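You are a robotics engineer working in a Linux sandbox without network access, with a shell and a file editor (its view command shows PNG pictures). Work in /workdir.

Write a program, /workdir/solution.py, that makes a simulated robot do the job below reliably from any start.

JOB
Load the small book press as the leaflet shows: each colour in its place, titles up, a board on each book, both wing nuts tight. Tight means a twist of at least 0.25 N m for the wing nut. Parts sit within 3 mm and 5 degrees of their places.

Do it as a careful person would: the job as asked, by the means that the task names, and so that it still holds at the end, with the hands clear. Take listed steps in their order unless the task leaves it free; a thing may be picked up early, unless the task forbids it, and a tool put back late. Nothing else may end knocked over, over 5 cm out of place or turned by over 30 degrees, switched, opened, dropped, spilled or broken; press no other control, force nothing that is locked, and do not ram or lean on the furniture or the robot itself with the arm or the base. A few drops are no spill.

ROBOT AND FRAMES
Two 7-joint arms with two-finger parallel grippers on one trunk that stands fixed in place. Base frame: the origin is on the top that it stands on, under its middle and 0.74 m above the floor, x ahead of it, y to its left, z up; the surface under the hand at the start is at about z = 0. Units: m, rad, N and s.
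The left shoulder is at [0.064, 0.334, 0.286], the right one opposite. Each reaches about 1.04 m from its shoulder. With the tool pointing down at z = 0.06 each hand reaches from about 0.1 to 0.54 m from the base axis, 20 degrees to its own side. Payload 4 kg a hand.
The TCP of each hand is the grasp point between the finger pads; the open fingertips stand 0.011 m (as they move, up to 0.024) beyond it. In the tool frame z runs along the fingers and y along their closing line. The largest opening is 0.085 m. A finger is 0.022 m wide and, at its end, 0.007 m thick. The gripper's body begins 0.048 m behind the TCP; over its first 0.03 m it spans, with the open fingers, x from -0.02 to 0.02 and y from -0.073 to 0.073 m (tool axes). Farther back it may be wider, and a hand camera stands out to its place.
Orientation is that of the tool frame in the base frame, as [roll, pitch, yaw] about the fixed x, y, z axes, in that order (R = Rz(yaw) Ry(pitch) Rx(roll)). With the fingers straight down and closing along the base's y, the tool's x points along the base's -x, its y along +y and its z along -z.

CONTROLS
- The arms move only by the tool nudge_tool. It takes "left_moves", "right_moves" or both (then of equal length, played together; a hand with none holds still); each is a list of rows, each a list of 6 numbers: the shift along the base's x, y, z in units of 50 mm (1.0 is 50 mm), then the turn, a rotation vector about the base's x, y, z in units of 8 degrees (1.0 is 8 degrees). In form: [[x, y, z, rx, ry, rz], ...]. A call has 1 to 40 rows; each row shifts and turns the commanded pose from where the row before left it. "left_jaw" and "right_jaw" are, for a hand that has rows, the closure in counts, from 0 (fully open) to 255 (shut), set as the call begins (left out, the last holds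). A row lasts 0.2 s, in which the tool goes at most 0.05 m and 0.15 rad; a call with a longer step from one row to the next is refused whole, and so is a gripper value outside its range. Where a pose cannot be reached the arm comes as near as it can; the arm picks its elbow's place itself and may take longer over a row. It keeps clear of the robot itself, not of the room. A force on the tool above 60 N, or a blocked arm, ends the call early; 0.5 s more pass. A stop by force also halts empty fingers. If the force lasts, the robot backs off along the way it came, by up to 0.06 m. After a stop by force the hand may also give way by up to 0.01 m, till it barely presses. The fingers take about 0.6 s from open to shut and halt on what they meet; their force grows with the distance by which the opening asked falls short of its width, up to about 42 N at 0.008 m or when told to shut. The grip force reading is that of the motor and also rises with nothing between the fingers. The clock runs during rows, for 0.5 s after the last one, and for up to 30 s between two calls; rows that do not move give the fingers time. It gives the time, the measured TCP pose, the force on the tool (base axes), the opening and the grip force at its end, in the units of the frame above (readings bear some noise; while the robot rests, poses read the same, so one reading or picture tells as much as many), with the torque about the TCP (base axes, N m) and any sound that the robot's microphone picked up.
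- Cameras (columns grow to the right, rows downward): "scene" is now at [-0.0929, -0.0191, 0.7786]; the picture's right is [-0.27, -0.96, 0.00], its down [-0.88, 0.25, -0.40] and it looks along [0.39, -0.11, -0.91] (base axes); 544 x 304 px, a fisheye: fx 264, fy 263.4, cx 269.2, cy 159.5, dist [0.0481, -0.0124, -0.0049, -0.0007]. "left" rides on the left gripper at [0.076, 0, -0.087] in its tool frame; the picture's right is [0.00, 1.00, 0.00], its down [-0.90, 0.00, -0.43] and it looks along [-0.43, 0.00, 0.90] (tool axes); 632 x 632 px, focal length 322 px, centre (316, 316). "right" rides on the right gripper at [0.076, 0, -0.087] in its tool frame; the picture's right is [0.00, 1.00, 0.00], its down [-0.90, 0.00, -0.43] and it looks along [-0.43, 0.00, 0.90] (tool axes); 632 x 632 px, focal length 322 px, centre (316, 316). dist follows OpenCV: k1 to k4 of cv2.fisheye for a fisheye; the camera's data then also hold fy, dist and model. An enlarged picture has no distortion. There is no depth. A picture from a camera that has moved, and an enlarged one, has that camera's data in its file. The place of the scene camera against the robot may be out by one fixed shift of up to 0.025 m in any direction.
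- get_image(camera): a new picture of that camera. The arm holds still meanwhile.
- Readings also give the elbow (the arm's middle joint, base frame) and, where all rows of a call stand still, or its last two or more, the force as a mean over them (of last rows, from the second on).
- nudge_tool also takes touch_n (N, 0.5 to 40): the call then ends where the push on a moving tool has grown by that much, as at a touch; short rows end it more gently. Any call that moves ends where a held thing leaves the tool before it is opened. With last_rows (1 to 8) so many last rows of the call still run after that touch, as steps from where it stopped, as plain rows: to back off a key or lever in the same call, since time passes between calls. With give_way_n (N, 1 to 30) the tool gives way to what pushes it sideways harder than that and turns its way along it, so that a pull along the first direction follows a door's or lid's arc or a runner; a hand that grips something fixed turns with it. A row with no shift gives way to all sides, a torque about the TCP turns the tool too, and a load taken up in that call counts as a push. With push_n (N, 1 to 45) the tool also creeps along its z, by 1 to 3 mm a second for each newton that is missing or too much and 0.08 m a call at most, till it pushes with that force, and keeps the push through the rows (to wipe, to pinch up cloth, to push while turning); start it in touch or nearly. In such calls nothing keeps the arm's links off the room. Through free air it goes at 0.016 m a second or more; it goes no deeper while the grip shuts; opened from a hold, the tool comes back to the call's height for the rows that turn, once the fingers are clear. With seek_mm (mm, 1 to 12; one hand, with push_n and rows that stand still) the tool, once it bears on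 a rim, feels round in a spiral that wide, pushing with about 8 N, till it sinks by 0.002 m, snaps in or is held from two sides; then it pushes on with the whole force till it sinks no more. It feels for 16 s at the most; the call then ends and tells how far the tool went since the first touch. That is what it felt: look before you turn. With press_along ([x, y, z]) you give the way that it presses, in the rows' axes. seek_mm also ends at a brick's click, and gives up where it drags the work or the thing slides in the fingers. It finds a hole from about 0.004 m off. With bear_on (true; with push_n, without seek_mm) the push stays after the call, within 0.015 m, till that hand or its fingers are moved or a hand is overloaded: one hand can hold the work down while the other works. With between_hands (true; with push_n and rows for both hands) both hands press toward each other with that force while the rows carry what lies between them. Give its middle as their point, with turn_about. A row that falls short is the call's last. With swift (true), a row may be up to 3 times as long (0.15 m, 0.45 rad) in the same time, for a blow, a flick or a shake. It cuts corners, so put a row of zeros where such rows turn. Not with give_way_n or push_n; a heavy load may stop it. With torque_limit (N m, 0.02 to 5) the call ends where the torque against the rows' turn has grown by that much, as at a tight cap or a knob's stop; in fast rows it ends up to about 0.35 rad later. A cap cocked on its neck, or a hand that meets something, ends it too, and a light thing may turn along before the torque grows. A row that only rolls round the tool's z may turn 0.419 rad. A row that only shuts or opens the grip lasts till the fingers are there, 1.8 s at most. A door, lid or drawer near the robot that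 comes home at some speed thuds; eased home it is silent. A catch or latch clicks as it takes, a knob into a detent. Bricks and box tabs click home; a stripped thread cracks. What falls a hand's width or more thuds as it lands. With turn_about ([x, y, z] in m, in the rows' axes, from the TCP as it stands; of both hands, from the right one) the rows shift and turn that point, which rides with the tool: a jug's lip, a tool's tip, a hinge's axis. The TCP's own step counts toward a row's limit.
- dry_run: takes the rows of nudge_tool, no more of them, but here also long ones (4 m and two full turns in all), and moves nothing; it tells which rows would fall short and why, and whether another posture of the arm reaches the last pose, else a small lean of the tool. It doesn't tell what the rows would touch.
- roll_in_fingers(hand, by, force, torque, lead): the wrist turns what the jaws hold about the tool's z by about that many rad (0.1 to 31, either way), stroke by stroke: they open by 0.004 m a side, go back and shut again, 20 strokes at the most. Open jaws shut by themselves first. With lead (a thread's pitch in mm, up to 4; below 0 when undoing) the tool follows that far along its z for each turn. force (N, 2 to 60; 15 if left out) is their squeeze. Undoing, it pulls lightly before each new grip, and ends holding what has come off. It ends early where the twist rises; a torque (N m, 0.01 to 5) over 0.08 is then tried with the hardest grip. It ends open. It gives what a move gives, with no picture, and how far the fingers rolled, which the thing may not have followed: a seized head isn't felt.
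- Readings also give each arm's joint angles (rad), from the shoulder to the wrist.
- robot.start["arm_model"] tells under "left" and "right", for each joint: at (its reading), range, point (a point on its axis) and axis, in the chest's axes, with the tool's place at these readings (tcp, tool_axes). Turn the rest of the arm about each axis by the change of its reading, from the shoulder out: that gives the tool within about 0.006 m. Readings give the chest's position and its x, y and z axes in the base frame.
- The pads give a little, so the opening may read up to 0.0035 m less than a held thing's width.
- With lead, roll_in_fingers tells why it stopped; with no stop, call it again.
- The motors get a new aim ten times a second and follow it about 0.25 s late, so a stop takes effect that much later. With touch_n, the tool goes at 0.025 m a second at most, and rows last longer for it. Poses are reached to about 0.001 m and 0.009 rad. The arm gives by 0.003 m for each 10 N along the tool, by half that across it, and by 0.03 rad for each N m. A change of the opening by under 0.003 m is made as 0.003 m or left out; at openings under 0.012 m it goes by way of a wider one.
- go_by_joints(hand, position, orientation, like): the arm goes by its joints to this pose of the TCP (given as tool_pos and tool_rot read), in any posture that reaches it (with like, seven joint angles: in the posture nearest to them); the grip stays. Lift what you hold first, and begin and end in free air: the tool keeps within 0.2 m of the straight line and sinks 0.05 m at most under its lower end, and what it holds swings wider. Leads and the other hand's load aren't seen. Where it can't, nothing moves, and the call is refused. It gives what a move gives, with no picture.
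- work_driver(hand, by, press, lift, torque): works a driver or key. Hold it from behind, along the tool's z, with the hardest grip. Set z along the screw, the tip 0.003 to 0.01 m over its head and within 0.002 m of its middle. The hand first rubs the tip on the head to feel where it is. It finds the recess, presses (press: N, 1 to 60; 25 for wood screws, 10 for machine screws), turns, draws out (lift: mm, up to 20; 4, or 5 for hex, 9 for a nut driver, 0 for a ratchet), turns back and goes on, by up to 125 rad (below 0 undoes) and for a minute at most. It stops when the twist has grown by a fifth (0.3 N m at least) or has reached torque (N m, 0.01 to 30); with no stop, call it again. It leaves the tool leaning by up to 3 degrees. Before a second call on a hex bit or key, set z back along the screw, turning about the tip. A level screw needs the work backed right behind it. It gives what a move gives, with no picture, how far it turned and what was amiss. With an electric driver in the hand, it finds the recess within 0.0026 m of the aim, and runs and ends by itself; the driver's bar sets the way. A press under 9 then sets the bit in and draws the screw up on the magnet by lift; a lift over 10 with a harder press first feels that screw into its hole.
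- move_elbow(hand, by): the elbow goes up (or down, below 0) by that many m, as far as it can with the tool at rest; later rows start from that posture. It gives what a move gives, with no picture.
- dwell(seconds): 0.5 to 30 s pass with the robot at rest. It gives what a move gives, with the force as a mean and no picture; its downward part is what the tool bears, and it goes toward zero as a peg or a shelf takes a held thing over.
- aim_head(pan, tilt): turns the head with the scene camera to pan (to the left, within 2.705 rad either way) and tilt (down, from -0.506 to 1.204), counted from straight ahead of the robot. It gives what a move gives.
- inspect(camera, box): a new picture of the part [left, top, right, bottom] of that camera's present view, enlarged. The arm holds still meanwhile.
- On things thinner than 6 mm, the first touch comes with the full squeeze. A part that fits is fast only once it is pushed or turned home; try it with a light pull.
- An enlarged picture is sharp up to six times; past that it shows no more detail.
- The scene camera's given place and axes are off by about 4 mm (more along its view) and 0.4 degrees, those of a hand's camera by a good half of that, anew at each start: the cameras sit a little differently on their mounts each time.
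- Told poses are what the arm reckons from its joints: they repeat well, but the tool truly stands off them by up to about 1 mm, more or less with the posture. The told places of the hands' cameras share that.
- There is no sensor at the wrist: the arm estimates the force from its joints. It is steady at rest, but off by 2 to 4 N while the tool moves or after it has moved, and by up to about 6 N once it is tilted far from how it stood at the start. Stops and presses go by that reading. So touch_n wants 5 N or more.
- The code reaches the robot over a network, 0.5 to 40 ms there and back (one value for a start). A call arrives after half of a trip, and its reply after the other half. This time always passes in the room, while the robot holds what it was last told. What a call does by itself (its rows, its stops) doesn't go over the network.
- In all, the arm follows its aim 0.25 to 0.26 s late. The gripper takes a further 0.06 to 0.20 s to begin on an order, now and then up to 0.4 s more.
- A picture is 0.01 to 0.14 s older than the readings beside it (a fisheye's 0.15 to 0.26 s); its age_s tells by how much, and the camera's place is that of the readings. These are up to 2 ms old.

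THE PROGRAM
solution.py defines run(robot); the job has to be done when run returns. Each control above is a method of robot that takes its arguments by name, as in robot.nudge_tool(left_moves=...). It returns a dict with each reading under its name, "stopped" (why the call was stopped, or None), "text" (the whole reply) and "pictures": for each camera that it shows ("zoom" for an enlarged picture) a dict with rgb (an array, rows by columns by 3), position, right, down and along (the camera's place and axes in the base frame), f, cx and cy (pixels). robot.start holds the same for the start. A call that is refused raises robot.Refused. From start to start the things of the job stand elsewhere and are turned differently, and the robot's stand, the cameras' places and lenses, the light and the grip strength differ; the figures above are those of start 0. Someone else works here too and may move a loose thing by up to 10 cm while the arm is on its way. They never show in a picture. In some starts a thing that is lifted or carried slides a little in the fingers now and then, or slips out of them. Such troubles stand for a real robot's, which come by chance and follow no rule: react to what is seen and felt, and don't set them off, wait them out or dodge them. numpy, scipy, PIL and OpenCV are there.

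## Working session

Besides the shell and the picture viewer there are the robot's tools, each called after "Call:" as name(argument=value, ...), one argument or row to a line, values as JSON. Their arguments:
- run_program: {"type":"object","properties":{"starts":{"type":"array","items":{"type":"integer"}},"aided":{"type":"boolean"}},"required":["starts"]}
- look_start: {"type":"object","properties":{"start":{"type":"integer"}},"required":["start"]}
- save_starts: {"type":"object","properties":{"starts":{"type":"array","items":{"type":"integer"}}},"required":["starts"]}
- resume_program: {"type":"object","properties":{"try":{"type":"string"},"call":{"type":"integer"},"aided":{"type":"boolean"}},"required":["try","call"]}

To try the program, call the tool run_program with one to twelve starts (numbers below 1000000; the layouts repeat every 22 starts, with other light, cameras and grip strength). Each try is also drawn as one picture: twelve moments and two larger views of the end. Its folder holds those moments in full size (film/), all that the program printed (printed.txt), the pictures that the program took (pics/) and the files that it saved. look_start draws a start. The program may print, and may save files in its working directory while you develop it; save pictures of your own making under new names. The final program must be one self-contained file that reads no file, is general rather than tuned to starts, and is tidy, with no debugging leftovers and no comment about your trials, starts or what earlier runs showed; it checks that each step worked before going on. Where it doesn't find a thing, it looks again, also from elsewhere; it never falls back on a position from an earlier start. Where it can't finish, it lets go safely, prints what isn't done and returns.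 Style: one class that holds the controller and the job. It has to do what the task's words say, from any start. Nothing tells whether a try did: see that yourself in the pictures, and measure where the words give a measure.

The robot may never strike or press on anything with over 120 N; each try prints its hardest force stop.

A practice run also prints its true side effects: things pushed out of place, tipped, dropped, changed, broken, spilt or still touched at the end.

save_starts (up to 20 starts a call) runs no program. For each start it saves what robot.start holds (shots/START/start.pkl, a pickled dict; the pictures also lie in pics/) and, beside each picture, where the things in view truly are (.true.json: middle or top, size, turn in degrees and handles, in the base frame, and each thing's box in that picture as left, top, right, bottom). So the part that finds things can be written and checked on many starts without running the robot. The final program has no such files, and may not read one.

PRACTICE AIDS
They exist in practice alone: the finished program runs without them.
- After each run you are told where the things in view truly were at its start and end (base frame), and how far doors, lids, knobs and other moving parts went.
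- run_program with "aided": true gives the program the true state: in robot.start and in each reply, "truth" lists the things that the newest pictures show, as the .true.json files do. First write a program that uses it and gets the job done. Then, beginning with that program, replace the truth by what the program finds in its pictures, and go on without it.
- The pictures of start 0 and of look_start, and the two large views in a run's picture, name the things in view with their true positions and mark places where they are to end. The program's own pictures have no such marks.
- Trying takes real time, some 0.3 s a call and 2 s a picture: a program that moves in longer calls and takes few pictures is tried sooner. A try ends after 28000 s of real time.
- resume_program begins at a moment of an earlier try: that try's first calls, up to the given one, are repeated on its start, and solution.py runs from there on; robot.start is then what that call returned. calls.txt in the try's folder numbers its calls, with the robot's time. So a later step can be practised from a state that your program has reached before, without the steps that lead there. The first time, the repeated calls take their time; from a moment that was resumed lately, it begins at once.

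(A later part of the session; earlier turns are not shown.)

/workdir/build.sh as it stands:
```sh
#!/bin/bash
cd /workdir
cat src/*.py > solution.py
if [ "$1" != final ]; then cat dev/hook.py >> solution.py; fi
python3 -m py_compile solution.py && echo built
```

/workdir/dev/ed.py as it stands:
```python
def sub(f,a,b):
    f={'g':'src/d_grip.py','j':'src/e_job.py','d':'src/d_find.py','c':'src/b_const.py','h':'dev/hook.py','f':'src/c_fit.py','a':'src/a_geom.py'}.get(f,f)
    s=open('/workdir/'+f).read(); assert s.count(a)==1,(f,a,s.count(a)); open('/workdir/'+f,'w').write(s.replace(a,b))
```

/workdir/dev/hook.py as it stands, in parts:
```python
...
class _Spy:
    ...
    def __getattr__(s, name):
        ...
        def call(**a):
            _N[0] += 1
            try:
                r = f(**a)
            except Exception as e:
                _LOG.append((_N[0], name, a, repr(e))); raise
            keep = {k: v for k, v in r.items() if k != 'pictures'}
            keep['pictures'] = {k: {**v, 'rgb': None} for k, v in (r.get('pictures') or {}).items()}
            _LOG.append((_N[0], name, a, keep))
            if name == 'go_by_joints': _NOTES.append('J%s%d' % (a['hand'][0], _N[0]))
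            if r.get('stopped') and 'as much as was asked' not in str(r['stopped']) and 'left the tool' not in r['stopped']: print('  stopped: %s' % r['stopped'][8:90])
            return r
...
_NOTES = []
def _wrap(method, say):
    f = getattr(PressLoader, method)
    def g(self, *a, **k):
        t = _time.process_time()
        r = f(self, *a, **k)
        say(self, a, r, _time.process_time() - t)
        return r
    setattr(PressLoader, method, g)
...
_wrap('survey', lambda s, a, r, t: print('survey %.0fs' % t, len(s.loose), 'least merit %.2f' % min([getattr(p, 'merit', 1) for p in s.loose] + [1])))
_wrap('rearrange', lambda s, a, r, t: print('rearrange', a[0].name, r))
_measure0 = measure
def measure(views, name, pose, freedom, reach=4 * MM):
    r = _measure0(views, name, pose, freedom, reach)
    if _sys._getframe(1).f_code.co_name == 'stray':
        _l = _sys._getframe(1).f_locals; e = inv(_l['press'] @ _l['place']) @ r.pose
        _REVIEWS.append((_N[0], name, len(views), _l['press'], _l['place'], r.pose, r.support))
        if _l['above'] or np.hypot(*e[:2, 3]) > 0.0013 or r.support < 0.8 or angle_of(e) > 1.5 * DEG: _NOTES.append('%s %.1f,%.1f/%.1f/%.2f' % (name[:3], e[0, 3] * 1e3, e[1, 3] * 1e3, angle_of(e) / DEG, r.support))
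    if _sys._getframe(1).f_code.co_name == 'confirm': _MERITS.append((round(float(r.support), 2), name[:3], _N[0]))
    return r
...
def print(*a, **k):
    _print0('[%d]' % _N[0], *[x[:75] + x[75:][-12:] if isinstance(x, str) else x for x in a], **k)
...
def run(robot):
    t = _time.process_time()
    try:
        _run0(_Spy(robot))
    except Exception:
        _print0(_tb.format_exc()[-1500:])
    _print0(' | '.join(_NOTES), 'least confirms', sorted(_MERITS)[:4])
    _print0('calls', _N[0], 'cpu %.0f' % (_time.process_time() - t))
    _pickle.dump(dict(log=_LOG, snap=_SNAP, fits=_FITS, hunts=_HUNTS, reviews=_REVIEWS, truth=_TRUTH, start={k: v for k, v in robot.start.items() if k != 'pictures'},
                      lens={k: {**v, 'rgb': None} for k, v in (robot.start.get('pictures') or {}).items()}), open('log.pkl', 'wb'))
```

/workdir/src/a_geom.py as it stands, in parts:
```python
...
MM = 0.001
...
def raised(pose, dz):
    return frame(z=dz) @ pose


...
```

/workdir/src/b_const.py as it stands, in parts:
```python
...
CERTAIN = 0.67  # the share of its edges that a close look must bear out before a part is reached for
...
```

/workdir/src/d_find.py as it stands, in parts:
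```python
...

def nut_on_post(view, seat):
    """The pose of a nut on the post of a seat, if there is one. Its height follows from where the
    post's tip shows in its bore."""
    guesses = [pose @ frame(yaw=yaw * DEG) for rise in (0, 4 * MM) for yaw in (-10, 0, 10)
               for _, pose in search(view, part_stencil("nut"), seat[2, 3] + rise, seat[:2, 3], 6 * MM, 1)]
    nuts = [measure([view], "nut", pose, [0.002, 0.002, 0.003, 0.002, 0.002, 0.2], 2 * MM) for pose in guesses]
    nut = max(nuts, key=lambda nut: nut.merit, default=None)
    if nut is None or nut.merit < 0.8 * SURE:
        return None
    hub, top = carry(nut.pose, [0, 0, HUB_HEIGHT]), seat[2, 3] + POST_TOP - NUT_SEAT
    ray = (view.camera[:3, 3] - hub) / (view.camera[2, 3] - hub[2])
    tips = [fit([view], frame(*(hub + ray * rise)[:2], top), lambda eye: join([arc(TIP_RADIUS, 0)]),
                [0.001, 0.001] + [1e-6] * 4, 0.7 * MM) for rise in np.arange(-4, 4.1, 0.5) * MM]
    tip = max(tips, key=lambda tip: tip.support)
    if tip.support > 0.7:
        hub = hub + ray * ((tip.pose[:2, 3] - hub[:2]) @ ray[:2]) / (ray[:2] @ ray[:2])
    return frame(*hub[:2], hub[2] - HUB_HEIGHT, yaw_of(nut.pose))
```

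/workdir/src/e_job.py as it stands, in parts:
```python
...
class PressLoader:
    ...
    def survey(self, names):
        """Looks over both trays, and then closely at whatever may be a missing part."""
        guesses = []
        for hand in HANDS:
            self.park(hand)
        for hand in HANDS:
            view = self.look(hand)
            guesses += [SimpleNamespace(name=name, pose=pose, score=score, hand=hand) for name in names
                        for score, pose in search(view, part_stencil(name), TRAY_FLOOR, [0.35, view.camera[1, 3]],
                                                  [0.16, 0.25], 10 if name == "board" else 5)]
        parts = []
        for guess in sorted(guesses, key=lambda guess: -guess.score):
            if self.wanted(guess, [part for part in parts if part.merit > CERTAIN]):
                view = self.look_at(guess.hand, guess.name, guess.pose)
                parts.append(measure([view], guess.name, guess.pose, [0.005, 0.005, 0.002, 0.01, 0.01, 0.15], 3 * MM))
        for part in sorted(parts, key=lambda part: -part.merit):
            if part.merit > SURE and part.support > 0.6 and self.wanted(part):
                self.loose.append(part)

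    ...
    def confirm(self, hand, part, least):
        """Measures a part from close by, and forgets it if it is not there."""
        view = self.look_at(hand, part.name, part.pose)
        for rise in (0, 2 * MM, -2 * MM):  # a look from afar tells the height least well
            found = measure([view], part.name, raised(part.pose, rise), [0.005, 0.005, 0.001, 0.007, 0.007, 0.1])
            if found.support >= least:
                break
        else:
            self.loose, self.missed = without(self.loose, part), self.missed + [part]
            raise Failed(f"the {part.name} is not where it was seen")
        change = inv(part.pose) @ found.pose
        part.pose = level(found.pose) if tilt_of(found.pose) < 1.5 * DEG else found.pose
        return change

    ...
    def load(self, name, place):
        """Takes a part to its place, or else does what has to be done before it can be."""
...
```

```bash
cd /workdir && python - <<'E'
import sys; sys.path.insert(0,'dev')
from ed import sub
sub('d','''def nut_on_post(view, seat):
''','''def measure_lying(view, name, pose, freedom, reach, least):
    """Measures a loose part, and in doubt from a little higher and lower too: one picture tells the height least well."""
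    parts = []
    for rise in (0, 2 * MM, -2 * MM):
        parts.append(measure([view], name, raised(pose, rise), freedom, reach))
        if parts[-1].support >= least:
            break
    return max(parts, key=lambda part: part.support)


def nut_on_post(view, seat):
''')
sub('j','''                parts.append(measure([view], guess.name, guess.pose, [0.005, 0.005, 0.002, 0.01, 0.01, 0.15], 3 * MM))
''','''                parts.append(measure_lying(view, guess.name, guess.pose, [0.005, 0.005, 0.002, 0.01, 0.01, 0.15], 3 * MM, CERTAIN))
''')
sub('j','''        for rise in (0, 2 * MM, -2 * MM):  # a look from afar tells the height least well
            found = measure([view], part.name, raised(part.pose, rise), [0.005, 0.005, 0.001, 0.007, 0.007, 0.1])
            if found.support >= least:
                break
        else:
            self.loose''','''        found = measure_lying(view, part.name, part.pose, [0.005, 0.005, 0.001, 0.007, 0.007, 0.1], 4 * MM, least)
        if found.support < least:
            self.loose''')
s=open('dev/hook.py').read()
s=s.replace("if _sys._getframe(1).f_code.co_name == 'confirm':","if _sys._getframe(2).f_code.co_name == 'confirm':")
s=s.replace("_wrap('rearrange',","_wrap('see_clutter', lambda s, a, r, t: print('clutter', len(s.clutter)))\n_wrap('rearrange',")
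s=s.replace("and 'left the tool' not in r['stopped']:","and 'left the tool' not in r['stopped'] and 'torque grew' not in r['stopped']:")
s=s.replace("'least confirms', sorted(_MERITS)[:4])","'least confirms', [m for m in sorted(_MERITS) if 0.4 < m[0] < 0.75][:3])")
s=s.replace("or r.support < 0.8 or","or r.support < (0.65 if name == 'collar' else 0.8) or")
s=s.replace("            if name == 'go_by_joints': _NOTES.append('J%s%d' % (a['hand'][0], _N[0]))\n","")
open('dev/hook.py','w').write(s)
E
python - <<'E'
import pickle,numpy as np
L=pickle.load(open('/workdir/runs/053_start90/log.pkl','rb'))
for n,name,a,r in L['log']:
    if (579<=n<=583 or 690<=n<=693) and isinstance(r,dict):
        print(n,name,{k:(len(v) if isinstance(v,list) else v) for k,v in a.items()},r.get('left_tool_pos'),r.get('left_contact_force'),r.get('left_grip_width'),(r.get('stopped') or '')[:70])
E
head -20 runs/053_start90/printed.txt | cut -c1-140
```

```text
579 nudge_tool {'left_moves': 19, 'touch_n': 7} [0.3643, 0.1618, 0.0317] [0.4, 0.3, -0.5] 0.0304 
580 inspect {'camera': 'left', 'box': 4} None None None 
581 nudge_tool {'left_moves': 3, 'left_jaw': 223} [0.3645, 0.1617, 0.0318] [0.9, 0.4, -0.2] 0.0207 
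582 nudge_tool {'left_moves': 19} [0.3666, 0.1341, 0.1901] [0.3, 0.7, -1.2] 0.0104 stopped in row 9 (left hand): the held thing left the tool; the comman
583 nudge_tool {'left_moves': 3, 'left_jaw': 163} [0.3668, 0.134, 0.1897] [0.2, 0.5, -1.4] 0.0304 
690 nudge_tool {'left_moves': 7, 'torque_limit': 0.75} [0.4213, -0.1695, 0.1489] [-0.3, -1.0, -2.5] 0.0207 
691 nudge_tool {'left_moves': 3, 'left_jaw': 81} [0.4213, -0.1695, 0.1489] [-0.2, -1.0, -2.6] 0.058 
692 nudge_tool {'left_moves': 4} [0.4213, -0.1692, 0.1906] [1.1, 1.1, -3.7] 0.058 
693 nudge_tool {'left_moves': 17, 'left_jaw': 0} [0.3495, 0.213, 0.2493] [0.2, 0.9, -0.6] 0.0848 
[42] survey 4s 17 least merit 0.82
[242] Setback: the left hand did not get to its aim (stopped in row 8 (left hand)asured one).
[254] hunt black [0.381 0.235] 9s [([0.397, 0.253, 0.017], 180, 0.88)]
[264] rearrange black False
[279] rearrange nut True
[291] hunt nut [0.366 0.163] 8s [([0.365, 0.163, 0.004], 3, 0.9)]
[316] rearrange black True
[328] hunt black [0.357 0.231] 8s [([0.364, 0.24, 0.04], 90, 0.85)]
[353] rearrange black True
[365] hunt black [0.346 0.214] 18s [([0.362, 0.241, 0.004], 0, 0.93)]
[445] Setback: the beam is not where it was seen.
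[457] hunt beam [ 0.449 -0.418] 3s [([0.422, -0.426, 0.003], 0, 0.88)]
[554] Setback: the left hand did not get to its aim (stopped in row 4 (left hand)asured one).
[566] hunt nut [0.444 0.077] 7s [([0.506, 0.069, 0.01], 90, 0.82)]
[582] Setback: the left hand did not get to its aim (stopped in row 9 (left hand)asured one).
[594] hunt nut [0.366 0.135] 7s [([0.506, 0.069, 0.01], 90, 0.82)]
[615] rearrange nut True
[627] hunt nut [0.441 0.077] 6s [([0.437, 0.079, 0.004], 1, 0.93)]
[699] survey 1s 0 least merit 1.00
[705] hunt nut [0.451 0.098] 5s []
```

```bash
cd /workdir && ./build.sh && cp -r src old/src_1010
```

```text
built
```

Call:
run_program(
  starts=[96,97,98,99,100,101,102,103,104,105,106,107],
)

```text
start 96: the program ran to its end; ended at 1286 s after 747 calls; force stops 0; side effects: none; picture: runs/058_start96/film.png
truly, at the start (base frame, m): small book press middle [0.364, -0.134, 0.066], turned -92.0 degrees; miniature book middle [0.37, 0.17, 0.011], turned -88.0 degrees; pressing board middle [0.272, -0.328, 0.009], turned -92.0 degrees; miniature book middle [0.272, 0.252, 0.011], turned -93.0 degrees; pressing board middle [0.272, -0.41, 0.009], turned -89.0 degrees; miniature book middle [0.272, 0.088, 0.011], turned -89.0 degrees; pressing board middle [0.272, -0.492, 0.009], turned -87.0 degrees; miniature book middle [0.37, 0.088, 0.011], turned -88.0 degrees; pressing board middle [0.37, -0.328, 0.009], turned -92.0 degrees; miniature book middle [0.272, 0.17, 0.011], turned -93.0 degrees; pressing board middle [0.37, -0.41, 0.009], turned -89.0 degrees; miniature book middle [0.37, 0.252, 0.011], turned -89.0 degrees; pressing board middle [0.37, -0.492, 0.009], turned -87.0 degrees; press beam middle [0.453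, -0.41, 0.013], turned -90.0 degrees; steel collar middle [0.45, 0.195, 0.009], turned -90.0 degrees; steel collar middle [0.45, 0.145, 0.009], turned -90.0 degrees
truly, at the end (base frame, m): small book press middle [0.364, -0.134, 0.066], turned -92.0 degrees; miniature book middle [0.364, -0.092, 0.029], turned -92.0 degrees; pressing board middle [0.365, -0.092, 0.04], turned -92.0 degrees; miniature book middle [0.363, -0.176, 0.029], turned -91.0 degrees; pressing board middle [0.363, -0.175, 0.086], turned -92.0 degrees; miniature book middle [0.364, -0.092, 0.052], turned -92.0 degrees; pressing board middle [0.367, -0.092, 0.086], turned -89.0 degrees; miniature book middle [0.363, -0.176, 0.052], turned -92.0 degrees; pressing board middle [0.363, -0.177, 0.063], turned -92.0 degrees; miniature book middle [0.366, -0.092, 0.074], turned -90.0 degrees; pressing board middle [0.363, -0.176, 0.04], turned -92.0 degrees; miniature book middle [0.362, -0.175, 0.075], turned -92.0 degrees; pressing board middle [0.366, -0.092, 0.063], turned -90.0 degrees; press beam middle [0.364, -0.133, 0.099], turned 88.0 degrees; steel collar middle [0.36, -0.235, 0.114], turned -122.0 degrees; wing nut middle [0.367, -0.032, 0.129], turned -126.0 degrees
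[44] survey 6s 17 least merit 0.76
[262] Setback: the board is not where it was seen.
[274] hunt board [ 0.291 -0.41 ] 9s [([0.308, -0.347, 0.004], 0, 1.0)]
[747] The press is loaded and both wing nuts are tight.
g3.3@95 | g2.3@87 | g0.7@66 | g-0.6@107 | g-0.8@72 | T0.97 | g0.2@84 | T0.54 | g-1.2@54 | T1.02 | boa 0.1,1.4/2.7/1.00 | boa -1.4,0.5/0.3/1.00 least confirms []
calls 747 cpu 48

start 97: the program ran to its end; ended at 1449 s after 785 calls; force stops 0; side effects: none; picture: runs/058_start97/film.png
truly, at the start (base frame, m): small book press middle [0.304, -0.16, 0.066], turned 117.0 degrees; miniature book middle [0.37, 0.12, 0.011], turned -88.0 degrees; pressing board middle [0.258, -0.376, 0.009], turned -89.0 degrees; miniature book middle [0.272, 0.202, 0.011], turned -93.0 degrees; pressing board middle [0.262, -0.458, 0.009], turned -86.0 degrees; miniature book middle [0.272, 0.038, 0.011], turned -89.0 degrees; pressing board middle [0.266, -0.54, 0.009], turned -84.0 degrees; miniature book middle [0.37, 0.038, 0.011], turned -88.0 degrees; pressing board middle [0.356, -0.371, 0.009], turned -89.0 degrees; miniature book middle [0.272, 0.12, 0.011], turned -93.0 degrees; pressing board middle [0.36, -0.453, 0.009], turned -86.0 degrees; miniature book middle [0.37, 0.202, 0.011], turned -89.0 degrees; pressing board middle [0.364, -0.535, 0.009], turned -84.0 degrees; press beam middle [0.443, -0.449, 0.013], turned -87.0 degrees; steel collar middle [0.45, 0.145, 0.009], turned -90.0 degrees; steel collar middle [0.45, 0.095, 0.009], turned -90.0 degrees
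truly, at the end (base frame, m): small book press middle [0.304, -0.16, 0.066], turned 117.0 degrees; miniature book middle [0.323, -0.198, 0.029], turned 118.0 degrees; pressing board middle [0.324, -0.198, 0.063], turned -63.0 degrees; miniature book middle [0.285, -0.122, 0.029], turned 117.0 degrees; pressing board middle [0.324, -0.197, 0.086], turned -63.0 degrees; miniature book middle [0.324, -0.197, 0.052], turned 118.0 degrees; pressing board middle [0.324, -0.197, 0.04], turned -62.0 degrees; miniature book middle [0.286, -0.123, 0.052], turned 117.0 degrees; pressing board middle [0.285, -0.123, 0.04], turned -63.0 degrees; miniature book middle [0.324, -0.198, 0.075], turned 117.0 degrees; pressing board middle [0.285, -0.124, 0.063], turned -62.0 degrees; miniature book middle [0.284, -0.122, 0.075], turned 118.0 degrees; pressing board middle [0.284, -0.122, 0.086], turned -62.0 degrees; press beam middle [0.304, -0.161, 0.099], turned 117.0 degrees; steel collar middle [0.257, -0.07, 0.113], turned -122.0 degrees; steel collar middle [0.351, -0.251, 0.113], turned -122.0 degrees
[42] survey 5s 17 least merit 0.76
[243] Setback: the left hand did not get to its aim (stopped in row 6 (left hand)asured one).
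[255] hunt black [0.388 0.202] 10s [([0.403, 0.205, 0.039], 90, 0.86)]
[268]   stopped: in row 28 (right hand): the arm was blocked (hand on the other ahe commanded
[268] Setback: the right hand did not get to its aim (stopped in row 28 (right haasured one).
[271] Setback: the left hand did not get to its aim (out of reach).
[287] rearrange black True
[299] hunt black [0.352 0.17 ] 21s [([0.37, 0.199, 0.004], 0, 0.68)]
[785] The press is loaded and both wing nuts are tight.
bea 0.3,-0.3/0.2/0.76 | g3.3@123 | g2.8@119 | g0.7@118 | g-0.6@17 | g-0.8@162 | T0.92 | g-0.6@32 | T0.78 | g-0.8@161 | T0.69 | boa -0.2,-1.0/0.2/1.00 | boa 0.4,-0.3/0.6/0.99 least confirms []
calls 785 cpu 80

start 98: the program ran to its end; ended at 1690 s after 980 calls; force stops 0; side effects: none; picture: runs/058_start98/film.png
truly, at the start (base frame, m): small book press middle [0.375, -0.13, 0.066], turned -101.0 degrees; miniature book middle [0.37, 0.17, 0.011], turned -88.0 degrees; pressing board middle [0.256, -0.332, 0.009], turned -95.0 degrees; miniature book middle [0.272, 0.252, 0.011], turned -93.0 degrees; pressing board middle [0.252, -0.414, 0.009], turned -92.0 degrees; miniature book middle [0.272, 0.088, 0.011], turned -89.0 degrees; pressing board middle [0.248, -0.496, 0.009], turned -90.0 degrees; miniature book middle [0.37, 0.088, 0.011], turned -88.0 degrees; pressing board middle [0.353, -0.337, 0.009], turned -95.0 degrees; miniature book middle [0.272, 0.17, 0.011], turned -93.0 degrees; pressing board middle [0.35, -0.419, 0.009], turned -92.0 degrees; miniature book middle [0.37, 0.252, 0.011], turned -89.0 degrees; pressing board middle [0.346, -0.501, 0.009], turned -90.0 degrees; press beam middle [0.432, -0.423, 0.013], turned -93.0 degrees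; steel collar middle [0.45, 0.195, 0.009], turned -90.0 degrees; steel collar middle [0.45, 0.145, 0.009], turned -90.0 degrees
truly, at the end (base frame, m): small book press middle [0.375, -0.13, 0.066], turned -101.0 degrees; miniature book middle [0.384, -0.088, 0.029], turned -100.0 degrees; pressing board middle [0.384, -0.089, 0.063], turned -100.0 degrees; miniature book middle [0.367, -0.172, 0.029], turned -101.0 degrees; pressing board middle [0.368, -0.172, 0.086], turned -101.0 degrees; miniature book middle [0.384, -0.088, 0.052], turned -100.0 degrees; pressing board middle [0.382, -0.09, 0.086], turned -101.0 degrees; miniature book middle [0.368, -0.172, 0.052], turned -101.0 degrees; pressing board middle [0.384, -0.087, 0.04], turned -100.0 degrees; miniature book middle [0.382, -0.089, 0.075], turned -99.0 degrees; pressing board middle [0.368, -0.172, 0.063], turned -101.0 degrees; miniature book middle [0.367, -0.172, 0.075], turned -101.0 degrees; pressing board middle [0.367, -0.172, 0.04], turned -101.0 degrees; press beam middle [0.375, -0.131, 0.1], turned 80.0 degrees; steel collar middle [0.356, -0.231, 0.113], turned -130.0 degrees; wing nut middle [0.356, -0.231, 0.13], turned -34.0 degrees
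[42] survey 4s 17 least merit 0.71
[703] Setback: a board under the beam is out of its place.
[980] The press is loaded and both wing nuts are tight.
g3.2@175 | g2.7@80 | g0.7@160 | g0.0@162 | g-0.8@87 | T0.84 | g-0.0@148 | T0.73 | g-0.9@86 | T0.96 | boa -7.5,8.3/2.6/1.00 | boa -0.5,0.8/0.1/1.00 | g-0.6@87 | g-0.2@145 | boa -8.6,9.9/2.6/1.00 | boa -0.2,0.8/0.2/1.00 | boa -1.2,0.8/0.1/1.00 | boa -0.1,0.6/0.1/1.00 | g1.5@54 | g2.4@144 | g0.8@175 | g-0.1@157 | g-0.8@93 | T0.68 | g-0.4@147 | T0.72 | g-0.4@93 | T0.93 | boa -0.8,-0.4/0.1/1.00 | boa 0.0,0.8/0.2/1.00 least confirms []
calls 980 cpu 47

start 99: the program ran to its end; ended at 1379 s after 755 calls; force stops 0; side effects: none; picture: runs/058_start99/film.png
truly, at the start (base frame, m): small book press middle [0.339, -0.132, 0.066], turned 28.0 degrees; miniature book middle [0.349, 0.156, 0.011], turned -87.0 degrees; pressing board middle [0.253, -0.31, 0.009], turned -95.0 degrees; miniature book middle [0.25, 0.237, 0.011], turned -92.0 degrees; pressing board middle [0.249, -0.392, 0.009], turned -92.0 degrees; miniature book middle [0.252, 0.073, 0.011], turned -88.0 degrees; pressing board middle [0.245, -0.474, 0.009], turned -90.0 degrees; miniature book middle [0.35, 0.074, 0.011], turned -87.0 degrees; pressing board middle [0.351, -0.315, 0.009], turned -95.0 degrees; miniature book middle [0.251, 0.155, 0.011], turned -92.0 degrees; pressing board middle [0.347, -0.397, 0.009], turned -92.0 degrees; miniature book middle [0.348, 0.238, 0.011], turned -88.0 degrees; pressing board middle [0.343, -0.479, 0.009], turned -90.0 degrees; press beam middle [0.43, -0.401, 0.013], turned -93.0 degrees; steel collar middle [0.429, 0.182, 0.009], turned -89.0 degrees; steel collar middle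 [0.429, 0.132, 0.009], turned -89.0 degrees
truly, at the end (base frame, m): small book press middle [0.339, -0.131, 0.066], turned 28.0 degrees; miniature book middle [0.299, -0.157, 0.029], turned 28.0 degrees; pressing board middle [0.374, -0.112, 0.086], turned 28.0 degrees; miniature book middle [0.376, -0.112, 0.029], turned 27.0 degrees; pressing board middle [0.299, -0.158, 0.063], turned 28.0 degrees; miniature book middle [0.299, -0.157, 0.052], turned 27.0 degrees; pressing board middle [0.3, -0.153, 0.086], turned 28.0 degrees; miniature book middle [0.376, -0.112, 0.052], turned 27.0 degrees; pressing board middle [0.376, -0.113, 0.063], turned 28.0 degrees; miniature book middle [0.299, -0.154, 0.075], turned 27.0 degrees; pressing board middle [0.375, -0.112, 0.04], turned 28.0 degrees; miniature book middle [0.376, -0.112, 0.075], turned 27.0 degrees; pressing board middle [0.298, -0.158, 0.04], turned 28.0 degrees; press beam middle [0.339, -0.131, 0.099], turned 28.0 degrees; steel collar middle [0.248, -0.179, 0.113], turned -122.0 degrees; steel collar middle [0.428, -0.085, 0.113], turned -122.0 degrees
[42] survey 4s 17 least merit 0.68
[156] Setback: the left hand did not get to its aim (stopped in row 5 (left hand)asured one).
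[168] hunt yellow [0.331 0.074] 14s [([0.324, 0.076, 0.003], 0, 0.94)]
[755] The press is loaded and both wing nuts are tight.
boa -1.2,-1.2/0.4/1.00 | boa -0.5,-1.3/0.5/0.70 | g3.3@118 | g2.6@114 | g0.6@91 | g0.5@46 | g-0.9@5 | T0.81 | g0.4@32 | T0.66 | g-1.2@4 | T0.61 | boa -1.4,-2.1/0.9/0.92 | boa -1.5,0.7/0.7/1.00 least confirms [(0.6, 'boa', 292)]
calls 755 cpu 69

start 100: the program ran to its end; ended at 1291 s after 738 calls; force stops 0; side effects: none; picture: runs/058_start100/film.png
truly, at the start (base frame, m): small book press middle [0.322, -0.137, 0.066], turned -144.0 degrees; miniature book middle [0.352, 0.161, 0.011], turned -89.0 degrees; pressing board middle [0.272, -0.328, 0.009], turned -92.0 degrees; miniature book middle [0.256, 0.245, 0.011], turned -94.0 degrees; pressing board middle [0.272, -0.41, 0.009], turned -89.0 degrees; miniature book middle [0.253, 0.081, 0.011], turned -90.0 degrees; pressing board middle [0.272, -0.492, 0.009], turned -87.0 degrees; miniature book middle [0.351, 0.079, 0.011], turned -89.0 degrees; pressing board middle [0.37, -0.328, 0.009], turned -92.0 degrees; miniature book middle [0.254, 0.163, 0.011], turned -94.0 degrees; pressing board middle [0.37, -0.41, 0.009], turned -89.0 degrees; miniature book middle [0.354, 0.243, 0.011], turned -90.0 degrees; pressing board middle [0.37, -0.492, 0.009], turned -87.0 degrees; press beam middle [0.453, -0.41, 0.013], turned -90.0 degrees; steel collar middle [0.433, 0.184, 0.009], turned -91.0 degrees; steel collar middle [0.432, 0.134, 0.009], turned -91.0 degrees
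truly, at the end (base frame, m): small book press middle [0.321, -0.137, 0.066], turned -144.0 degrees; miniature book middle [0.355, -0.113, 0.029], turned -144.0 degrees; pressing board middle [0.287, -0.162, 0.04], turned 36.0 degrees; pressing board middle [0.356, -0.111, 0.086], turned 36.0 degrees; miniature book middle [0.356, -0.113, 0.052], turned -145.0 degrees; pressing board middle [0.287, -0.163, 0.086], turned 36.0 degrees; miniature book middle [0.287, -0.162, 0.052], turned -144.0 degrees; pressing board middle [0.287, -0.162, 0.063], turned 36.0 degrees; miniature book middle [0.357, -0.113, 0.075], turned -144.0 degrees; pressing board middle [0.356, -0.112, 0.063], turned 36.0 degrees; miniature book middle [0.288, -0.162, 0.075], turned -144.0 degrees; pressing board middle [0.356, -0.113, 0.04], turned 36.0 degrees; press beam middle [0.322, -0.137, 0.1], turned 36.0 degrees; steel collar middle [0.239, -0.197, 0.113], turned -146.0 degrees; steel collar middle [0.405, -0.078, 0.113], turned -122.0 degrees; wing nut middle [0.404, -0.077, 0.13], turned -178.0 degrees
[42] survey 5s 17 least merit 0.85
[374] Setback: the nut is not where it was seen.
[386] hunt nut [0.43  0.074] 9s [([0.37, 0.137, 0.004], 2, 0.81)]
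[738] The press is loaded and both wing nuts are tight.
g3.3@126 | g2.8@126 | g0.6@94 | g-0.8@5 | g-0.1@1 | T0.84 | g-0.5@90 | T0.63 | g-0.2@2 | T0.56 | boa -1.5,-0.1/0.1/1.00 | boa -0.0,1.0/0.1/1.00 least confirms []
calls 738 cpu 58

start 101: the program ran to its end; ended at 1369 s after 791 calls; force stops 0; side effects: none; picture: runs/058_start101/film.png
truly, at the start (base frame, m): small book press middle [0.375, -0.134, 0.066], turned -86.0 degrees; miniature book middle [0.356, 0.157, 0.011], turned -86.0 degrees; pressing board middle [0.26, -0.333, 0.009], turned -96.0 degrees; miniature book middle [0.255, 0.235, 0.011], turned -91.0 degrees; pressing board middle [0.255, -0.415, 0.009], turned -93.0 degrees; miniature book middle [0.261, 0.071, 0.011], turned -87.0 degrees; pressing board middle [0.249, -0.497, 0.009], turned -91.0 degrees; miniature book middle [0.359, 0.075, 0.011], turned -86.0 degrees; pressing board middle [0.358, -0.34, 0.009], turned -96.0 degrees; miniature book middle [0.258, 0.153, 0.011], turned -91.0 degrees; pressing board middle [0.353, -0.421, 0.009], turned -93.0 degrees; miniature book middle [0.353, 0.239, 0.011], turned -87.0 degrees; pressing board middle [0.347, -0.503, 0.009], turned -91.0 degrees; press beam middle [0.435, -0.427, 0.013], turned -94.0 degrees; steel collar middle [0.435, 0.184, 0.009], turned -88.0 degrees; steel collar middle [0.437, 0.134, 0.009], turned -88.0 degrees
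truly, at the end (base frame, m): small book press middle [0.374, -0.134, 0.066], turned -87.0 degrees; miniature book middle [0.371, -0.092, 0.029], turned -86.0 degrees; pressing board middle [0.377, -0.176, 0.063], turned -87.0 degrees; miniature book middle [0.376, -0.175, 0.029], turned -87.0 degrees; pressing board middle [0.378, -0.175, 0.086], turned -87.0 degrees; miniature book middle [0.373, -0.091, 0.052], turned -87.0 degrees; pressing board middle [0.372, -0.091, 0.086], turned -86.0 degrees; miniature book middle [0.377, -0.175, 0.052], turned -87.0 degrees; pressing board middle [0.373, -0.091, 0.063], turned -86.0 degrees; miniature book middle [0.372, -0.091, 0.074], turned -87.0 degrees; pressing board middle [0.377, -0.175, 0.04], turned -88.0 degrees; miniature book middle [0.376, -0.174, 0.075], turned -86.0 degrees; pressing board middle [0.372, -0.091, 0.04], turned -86.0 degrees; press beam middle [0.375, -0.134, 0.099], turned 93.0 degrees; steel collar middle [0.38, -0.235, 0.113], turned -115.0 degrees; wing nut middle [0.369, -0.032, 0.129], turned -22.0 degrees
[42] survey 5s 17 least merit 0.75
[216] Setback: the purple is not where it was seen.
[228] hunt purple [0.277 0.154] 15s [([0.269, 0.252, 0.004], 0, 0.83)]
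[791] The press is loaded and both wing nuts are tight.
g3.2@94 | g2.6@94 | g0.8@85 | g0.0@48 | g-0.9@158 | T1.13 | g0.2@175 | T0.44 | g-1.1@158 | T0.91 | g0.2@174 | T0.73 | g-0.9@158 | T0.77 | boa -1.0,1.2/0.6/1.00 | boa -0.1,1.9/0.4/1.00 least confirms []
calls 791 cpu 55

start 102: the program ran to its end; ended at 1236 s after 692 calls; force stops 0; side effects: none; picture: runs/058_start102/film.png
truly, at the start (base frame, m): small book press middle [0.311, -0.128, 0.066], turned -30.0 degrees; miniature book middle [0.361, 0.161, 0.011], turned -91.0 degrees; pressing board middle [0.261, -0.322, 0.009], turned -97.0 degrees; miniature book middle [0.267, 0.247, 0.011], turned -96.0 degrees; pressing board middle [0.254, -0.404, 0.009], turned -94.0 degrees; miniature book middle [0.26, 0.084, 0.011], turned -92.0 degrees; pressing board middle [0.247, -0.486, 0.009], turned -92.0 degrees; miniature book middle [0.357, 0.079, 0.011], turned -91.0 degrees; pressing board middle [0.358, -0.33, 0.009], turned -97.0 degrees; miniature book middle [0.263, 0.166, 0.011], turned -96.0 degrees; pressing board middle [0.351, -0.412, 0.009], turned -94.0 degrees; miniature book middle [0.365, 0.243, 0.011], turned -92.0 degrees; pressing board middle [0.345, -0.494, 0.009], turned -92.0 degrees; press beam middle [0.434, -0.419, 0.013], turned -95.0 degrees; steel collar middle [0.442, 0.183, 0.009], turned -93.0 degrees; steel collar middle [0.44, 0.133, 0.009], turned -93.0 degrees
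truly, at the end (base frame, m): small book press middle [0.311, -0.128, 0.066], turned -30.0 degrees; miniature book middle [0.275, -0.106, 0.029], turned -30.0 degrees; pressing board middle [0.347, -0.148, 0.04], turned -30.0 degrees; miniature book middle [0.347, -0.148, 0.029], turned -30.0 degrees; pressing board middle [0.348, -0.148, 0.086], turned -30.0 degrees; miniature book middle [0.274, -0.106, 0.052], turned -29.0 degrees; pressing board middle [0.347, -0.149, 0.063], turned -30.0 degrees; miniature book middle [0.348, -0.148, 0.052], turned -29.0 degrees; pressing board middle [0.275, -0.106, 0.04], turned -30.0 degrees; miniature book middle [0.274, -0.107, 0.074], turned -29.0 degrees; pressing board middle [0.275, -0.107, 0.086], turned -29.0 degrees; miniature book middle [0.347, -0.149, 0.075], turned -30.0 degrees; pressing board middle [0.274, -0.106, 0.063], turned -30.0 degrees; press beam middle [0.31, -0.128, 0.099], turned -30.0 degrees; steel collar middle [0.399, -0.178, 0.113], turned -122.0 degrees; wing nut middle [0.222, -0.077, 0.129], turned 7.0 degrees
[42] survey 5s 17 least merit 0.69
[692] The press is loaded and both wing nuts are tight.
bea 1.8,-0.5/0.4/0.90 | g3.3@163 | g2.5@154 | g0.7@143 | g0.4@118 | g-0.9@7 | T0.99 | g0.0@85 | T0.60 | g-0.8@7 | T0.93 | boa 0.3,0.5/0.1/1.00 | boa 0.5,0.5/0.2/1.00 least confirms []
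calls 692 cpu 53

start 103: the program ran to its end; ended at 1230 s after 684 calls; force stops 0; side effects: none; picture: runs/058_start103/film.png
truly, at the start (base frame, m): small book press middle [0.329, -0.069, 0.066], turned 25.0 degrees; miniature book middle [0.351, 0.202, 0.011], turned -88.0 degrees; pressing board middle [0.26, -0.281, 0.009], turned -95.0 degrees; miniature book middle [0.254, 0.284, 0.011], turned -93.0 degrees; pressing board middle [0.256, -0.363, 0.009], turned -92.0 degrees; miniature book middle [0.253, 0.12, 0.011], turned -89.0 degrees; pressing board middle [0.252, -0.445, 0.009], turned -90.0 degrees; miniature book middle [0.351, 0.12, 0.011], turned -88.0 degrees; pressing board middle [0.358, -0.286, 0.009], turned -95.0 degrees; miniature book middle [0.253, 0.202, 0.011], turned -93.0 degrees; pressing board middle [0.354, -0.368, 0.009], turned -92.0 degrees; miniature book middle [0.352, 0.284, 0.011], turned -89.0 degrees; pressing board middle [0.35, -0.45, 0.009], turned -90.0 degrees; press beam middle [0.437, -0.372, 0.013], turned -93.0 degrees; steel collar middle [0.432, 0.226, 0.009], turned -90.0 degrees; steel collar middle [0.431, 0.176, 0.009], turned -90.0 degrees
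truly, at the end (base frame, m): small book press middle [0.329, -0.069, 0.066], turned 25.0 degrees; miniature book middle [0.292, -0.087, 0.029], turned 24.0 degrees; pressing board middle [0.367, -0.051, 0.086], turned 25.0 degrees; miniature book middle [0.367, -0.051, 0.029], turned 25.0 degrees; pressing board middle [0.291, -0.087, 0.04], turned 25.0 degrees; miniature book middle [0.291, -0.086, 0.052], turned 25.0 degrees; pressing board middle [0.367, -0.051, 0.063], turned 25.0 degrees; miniature book middle [0.368, -0.051, 0.052], turned 25.0 degrees; pressing board middle [0.367, -0.051, 0.04], turned 25.0 degrees; miniature book middle [0.292, -0.086, 0.075], turned 24.0 degrees; pressing board middle [0.291, -0.087, 0.063], turned 25.0 degrees; miniature book middle [0.368, -0.052, 0.075], turned 25.0 degrees; pressing board middle [0.291, -0.087, 0.086], turned 25.0 degrees; press beam middle [0.329, -0.068, 0.1], turned 25.0 degrees; steel collar middle [0.422, -0.027, 0.113], turned -95.0 degrees; steel collar middle [0.237, -0.112, 0.113], turned -125.0 degrees
[42] survey 4s 17 least merit 0.82
[684] The press is loaded and both wing nuts are tight.
bea 1.3,0.4/0.0/1.00 | g3.3@119 | g2.9@129 | g0.8@99 | g0.2@169 | g-0.5@84 | T0.79 | g0.4@154 | T0.87 | g-0.4@84 | T0.81 | boa -0.3,-0.4/0.1/1.00 | boa 0.9,-0.2/0.2/0.99 least confirms []
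calls 684 cpu 45

start 104: the program ran to its end; ended at 1283 s after 728 calls; force stops 0; side effects: none; picture: runs/058_start104/film.png
truly, at the start (base frame, m): small book press middle [0.372, -0.116, 0.066], turned -85.0 degrees; miniature book middle [0.37, 0.17, 0.011], turned -88.0 degrees; pressing board middle [0.255, -0.332, 0.009], turned -93.0 degrees; miniature book middle [0.272, 0.252, 0.011], turned -93.0 degrees; pressing board middle [0.253, -0.414, 0.009], turned -90.0 degrees; miniature book middle [0.272, 0.088, 0.011], turned -89.0 degrees; pressing board middle [0.251, -0.496, 0.009], turned -88.0 degrees; miniature book middle [0.37, 0.088, 0.011], turned -88.0 degrees; pressing board middle [0.353, -0.334, 0.009], turned -93.0 degrees; miniature book middle [0.272, 0.17, 0.011], turned -93.0 degrees; pressing board middle [0.351, -0.416, 0.009], turned -90.0 degrees; miniature book middle [0.37, 0.252, 0.011], turned -89.0 degrees; pressing board middle [0.349, -0.498, 0.009], turned -88.0 degrees; press beam middle [0.434, -0.418, 0.013], turned -91.0 degrees; steel collar middle [0.45, 0.195, 0.009], turned -90.0 degrees; steel collar middle [0.45, 0.145, 0.009], turned -90.0 degrees
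truly, at the end (base frame, m): small book press middle [0.372, -0.116, 0.066], turned -85.0 degrees; miniature book middle [0.369, -0.073, 0.029], turned -85.0 degrees; pressing board middle [0.369, -0.074, 0.086], turned -85.0 degrees; miniature book middle [0.376, -0.156, 0.029], turned -85.0 degrees; pressing board middle [0.37, -0.074, 0.04], turned -85.0 degrees; miniature book middle [0.37, -0.074, 0.052], turned -85.0 degrees; pressing board middle [0.377, -0.157, 0.086], turned -85.0 degrees; miniature book middle [0.376, -0.157, 0.052], turned -85.0 degrees; pressing board middle [0.376, -0.158, 0.04], turned -85.0 degrees; miniature book middle [0.369, -0.073, 0.075], turned -84.0 degrees; pressing board middle [0.376, -0.158, 0.063], turned -85.0 degrees; miniature book middle [0.377, -0.157, 0.075], turned -85.0 degrees; pressing board middle [0.369, -0.074, 0.063], turned -85.0 degrees; press beam middle [0.373, -0.116, 0.1], turned 95.0 degrees; steel collar middle [0.382, -0.217, 0.113], turned -115.0 degrees; wing nut middle [0.363, -0.014, 0.13], turned 118.0 degrees
[42] survey 4s 17 least merit 0.80
[93] Setback: the right hand did not get to its aim (stopped in row 5 (right hanasured one).
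[105] hunt board [ 0.272 -0.415] 8s [([0.287, -0.417, 0.009], 8, 0.96)]
[728] The press is loaded and both wing nuts are tight.
g3.2@94 | g2.6@96 | g0.7@95 | g-0.7@27 | g-0.3@119 | T0.67 | g-0.2@74 | T0.58 | g-0.3@119 | T0.86 | boa 0.8,1.3/0.0/1.00 | boa 0.0,1.0/0.0/1.00 least confirms []
calls 728 cpu 45

start 105: the program ran to its end; ended at 1226 s after 695 calls; force stops 0; side effects: none; picture: runs/058_start105/film.png
truly, at the start (base frame, m): small book press middle [0.353, -0.144, 0.066], turned -173.0 degrees; miniature book middle [0.35, 0.162, 0.011], turned -87.0 degrees; pressing board middle [0.258, -0.329, 0.009], turned -92.0 degrees; miniature book middle [0.251, 0.243, 0.011], turned -92.0 degrees; pressing board middle [0.258, -0.411, 0.009], turned -89.0 degrees; miniature book middle [0.253, 0.079, 0.011], turned -88.0 degrees; pressing board middle [0.259, -0.493, 0.009], turned -87.0 degrees; miniature book middle [0.351, 0.081, 0.011], turned -87.0 degrees; pressing board middle [0.356, -0.328, 0.009], turned -92.0 degrees; miniature book middle [0.252, 0.161, 0.011], turned -92.0 degrees; pressing board middle [0.356, -0.41, 0.009], turned -89.0 degrees; miniature book middle [0.349, 0.244, 0.011], turned -88.0 degrees; pressing board middle [0.357, -0.492, 0.009], turned -87.0 degrees; press beam middle [0.439, -0.41, 0.013], turned -90.0 degrees; steel collar middle [0.43, 0.189, 0.009], turned -89.0 degrees; steel collar middle [0.431, 0.139, 0.009], turned -89.0 degrees
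truly, at the end (base frame, m): small book press middle [0.353, -0.144, 0.066], turned -173.0 degrees; miniature book middle [0.395, -0.139, 0.029], turned -173.0 degrees; pressing board middle [0.311, -0.149, 0.063], turned 8.0 degrees; pressing board middle [0.394, -0.139, 0.086], turned 7.0 degrees; miniature book middle [0.395, -0.139, 0.052], turned -173.0 degrees; pressing board middle [0.31, -0.149, 0.086], turned 7.0 degrees; miniature book middle [0.311, -0.149, 0.052], turned -173.0 degrees; pressing board middle [0.311, -0.15, 0.04], turned 8.0 degrees; miniature book middle [0.395, -0.139, 0.075], turned -173.0 degrees; pressing board middle [0.395, -0.138, 0.04], turned 7.0 degrees; miniature book middle [0.311, -0.15, 0.075], turned -173.0 degrees; pressing board middle [0.394, -0.137, 0.063], turned 7.0 degrees; press beam middle [0.352, -0.144, 0.1], turned 6.0 degrees; steel collar middle [0.252, -0.157, 0.113], turned -142.0 degrees; wing nut middle [0.454, -0.132, 0.13], turned 116.0 degrees; wing nut middle [0.252, -0.157, 0.129], turned -130.0 degrees
[42] survey 4s 17 least merit 0.82
[695] The press is loaded and both wing nuts are tight.
g3.2@95 | g2.8@96 | g0.7@103 | g-0.1@167 | g-0.2@118 | T1.19 | g-0.6@52 | T0.52 | g-0.1@117 | T0.64 | boa 0.4,-0.4/0.5/1.00 | boa 1.1,-0.4/0.4/1.00 least confirms []
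calls 695 cpu 44

start 106: the program ran to its end; ended at 1229 s after 717 calls; force stops 0; side effects: none; picture: runs/058_start106/film.png
truly, at the start (base frame, m): small book press middle [0.326, -0.156, 0.066], turned -164.0 degrees; miniature book middle [0.36, 0.155, 0.011], turned -89.0 degrees; pressing board middle [0.256, -0.329, 0.009], turned -89.0 degrees; miniature book middle [0.263, 0.238, 0.011], turned -94.0 degrees; pressing board middle [0.261, -0.411, 0.009], turned -86.0 degrees; miniature book middle [0.261, 0.074, 0.011], turned -90.0 degrees; pressing board middle [0.266, -0.493, 0.009], turned -84.0 degrees; miniature book middle [0.359, 0.073, 0.011], turned -89.0 degrees; pressing board middle [0.354, -0.323, 0.009], turned -89.0 degrees; miniature book middle [0.262, 0.156, 0.011], turned -94.0 degrees; pressing board middle [0.359, -0.405, 0.009], turned -86.0 degrees; miniature book middle [0.361, 0.237, 0.011], turned -90.0 degrees; pressing board middle [0.364, -0.487, 0.009], turned -84.0 degrees; press beam middle [0.441, -0.4, 0.013], turned -87.0 degrees; steel collar middle [0.44, 0.18, 0.009], turned -91.0 degrees; steel collar middle [0.44, 0.13, 0.009], turned -91.0 degrees
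truly, at the end (base frame, m): small book press middle [0.326, -0.156, 0.066], turned -164.0 degrees; miniature book middle [0.367, -0.145, 0.029], turned -165.0 degrees; pressing board middle [0.285, -0.167, 0.063], turned 16.0 degrees; pressing board middle [0.368, -0.145, 0.063], turned 16.0 degrees; miniature book middle [0.367, -0.145, 0.052], turned -164.0 degrees; pressing board middle [0.366, -0.144, 0.086], turned 15.0 degrees; miniature book middle [0.286, -0.167, 0.052], turned -164.0 degrees; pressing board middle [0.285, -0.166, 0.086], turned 15.0 degrees; miniature book middle [0.367, -0.144, 0.075], turned -164.0 degrees; pressing board middle [0.367, -0.144, 0.04], turned 16.0 degrees; miniature book middle [0.286, -0.167, 0.075], turned -164.0 degrees; pressing board middle [0.286, -0.167, 0.04], turned 15.0 degrees; press beam middle [0.326, -0.155, 0.1], turned 15.0 degrees; steel collar middle [0.227, -0.183, 0.113], turned -136.0 degrees; wing nut middle [0.425, -0.129, 0.13], turned 148.0 degrees; wing nut middle [0.228, -0.183, 0.129], turned -133.0 degrees
[43] survey 5s 17 least merit 0.82
[717] The press is loaded and both wing nuts are tight.
boa -0.9,-1.2/0.1/1.00 | boa 0.8,-1.0/0.2/1.00 | g3.2@106 | g2.8@108 | g0.8@110 | g0.2@168 | g-0.2@149 | T0.87 | g-0.5@54 | T0.61 | g-0.3@148 | T0.83 | boa 0.1,-0.7/0.1/1.00 | boa 0.7,1.0/0.0/0.69 least confirms [(0.74, 'nut', 395)]
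calls 717 cpu 43

start 107: the program ran to its end; ended at 1279 s after 725 calls; force stops 0; side effects: none; picture: runs/058_start107/film.png
truly, at the start (base frame, m): small book press middle [0.352, -0.144, 0.066], turned 177.0 degrees; miniature book middle [0.354, 0.151, 0.011], turned -86.0 degrees; pressing board middle [0.264, -0.324, 0.009], turned -98.0 degrees; miniature book middle [0.252, 0.229, 0.011], turned -91.0 degrees; pressing board middle [0.255, -0.406, 0.009], turned -95.0 degrees; miniature book middle [0.259, 0.065, 0.011], turned -87.0 degrees; pressing board middle [0.246, -0.487, 0.009], turned -93.0 degrees; miniature book middle [0.357, 0.069, 0.011], turned -86.0 degrees; pressing board middle [0.361, -0.335, 0.009], turned -98.0 degrees; miniature book middle [0.256, 0.147, 0.011], turned -91.0 degrees; pressing board middle [0.352, -0.416, 0.009], turned -95.0 degrees; miniature book middle [0.35, 0.233, 0.011], turned -87.0 degrees; pressing board middle [0.343, -0.498, 0.009], turned -93.0 degrees; press beam middle [0.435, -0.425, 0.013], turned -96.0 degrees; steel collar middle [0.433, 0.179, 0.009], turned -88.0 degrees; steel collar middle [0.435, 0.129, 0.009], turned -88.0 degrees
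truly, at the end (base frame, m): small book press middle [0.352, -0.143, 0.066], turned 177.0 degrees; miniature book middle [0.394, -0.145, 0.029], turned 177.0 degrees; pressing board middle [0.31, -0.141, 0.04], turned -3.0 degrees; pressing board middle [0.31, -0.141, 0.086], turned -3.0 degrees; miniature book middle [0.394, -0.146, 0.052], turned 177.0 degrees; pressing board middle [0.394, -0.146, 0.04], turned -4.0 degrees; miniature book middle [0.311, -0.142, 0.052], turned 177.0 degrees; pressing board middle [0.394, -0.145, 0.063], turned -3.0 degrees; miniature book middle [0.395, -0.146, 0.075], turned 177.0 degrees; pressing board middle [0.396, -0.145, 0.086], turned -3.0 degrees; miniature book middle [0.311, -0.141, 0.075], turned 177.0 degrees; pressing board middle [0.31, -0.142, 0.063], turned -3.0 degrees; press beam middle [0.352, -0.143, 0.1], turned -3.0 degrees; steel collar middle [0.453, -0.15, 0.113], turned -121.0 degrees; steel collar middle [0.25, -0.139, 0.113], turned -121.0 degrees; wing nut middle [0.25, -0.138, 0.13], turned -31.0 degrees
[42] survey 4s 17 least merit 0.82
[379] Setback: the nut is not where it was seen.
[391] hunt nut [0.43 0.24] 7s [([0.374, 0.234, 0.003], 1, 0.89)]
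[725] The press is loaded and both wing nuts are tight.
bea 0.0,-1.4/0.1/1.00 | g3.2@92 | g2.8@88 | g0.6@77 | g-0.2@158 | g-0.7@37 | T0.96 | g-0.2@155 | T0.50 | g-0.7@37 | T0.95 | boa -2.0,-0.9/0.1/1.00 | boa 0.3,0.5/0.1/0.89 least confirms [(0.74, 'boa', 108)]
calls 725 cpu 45
```

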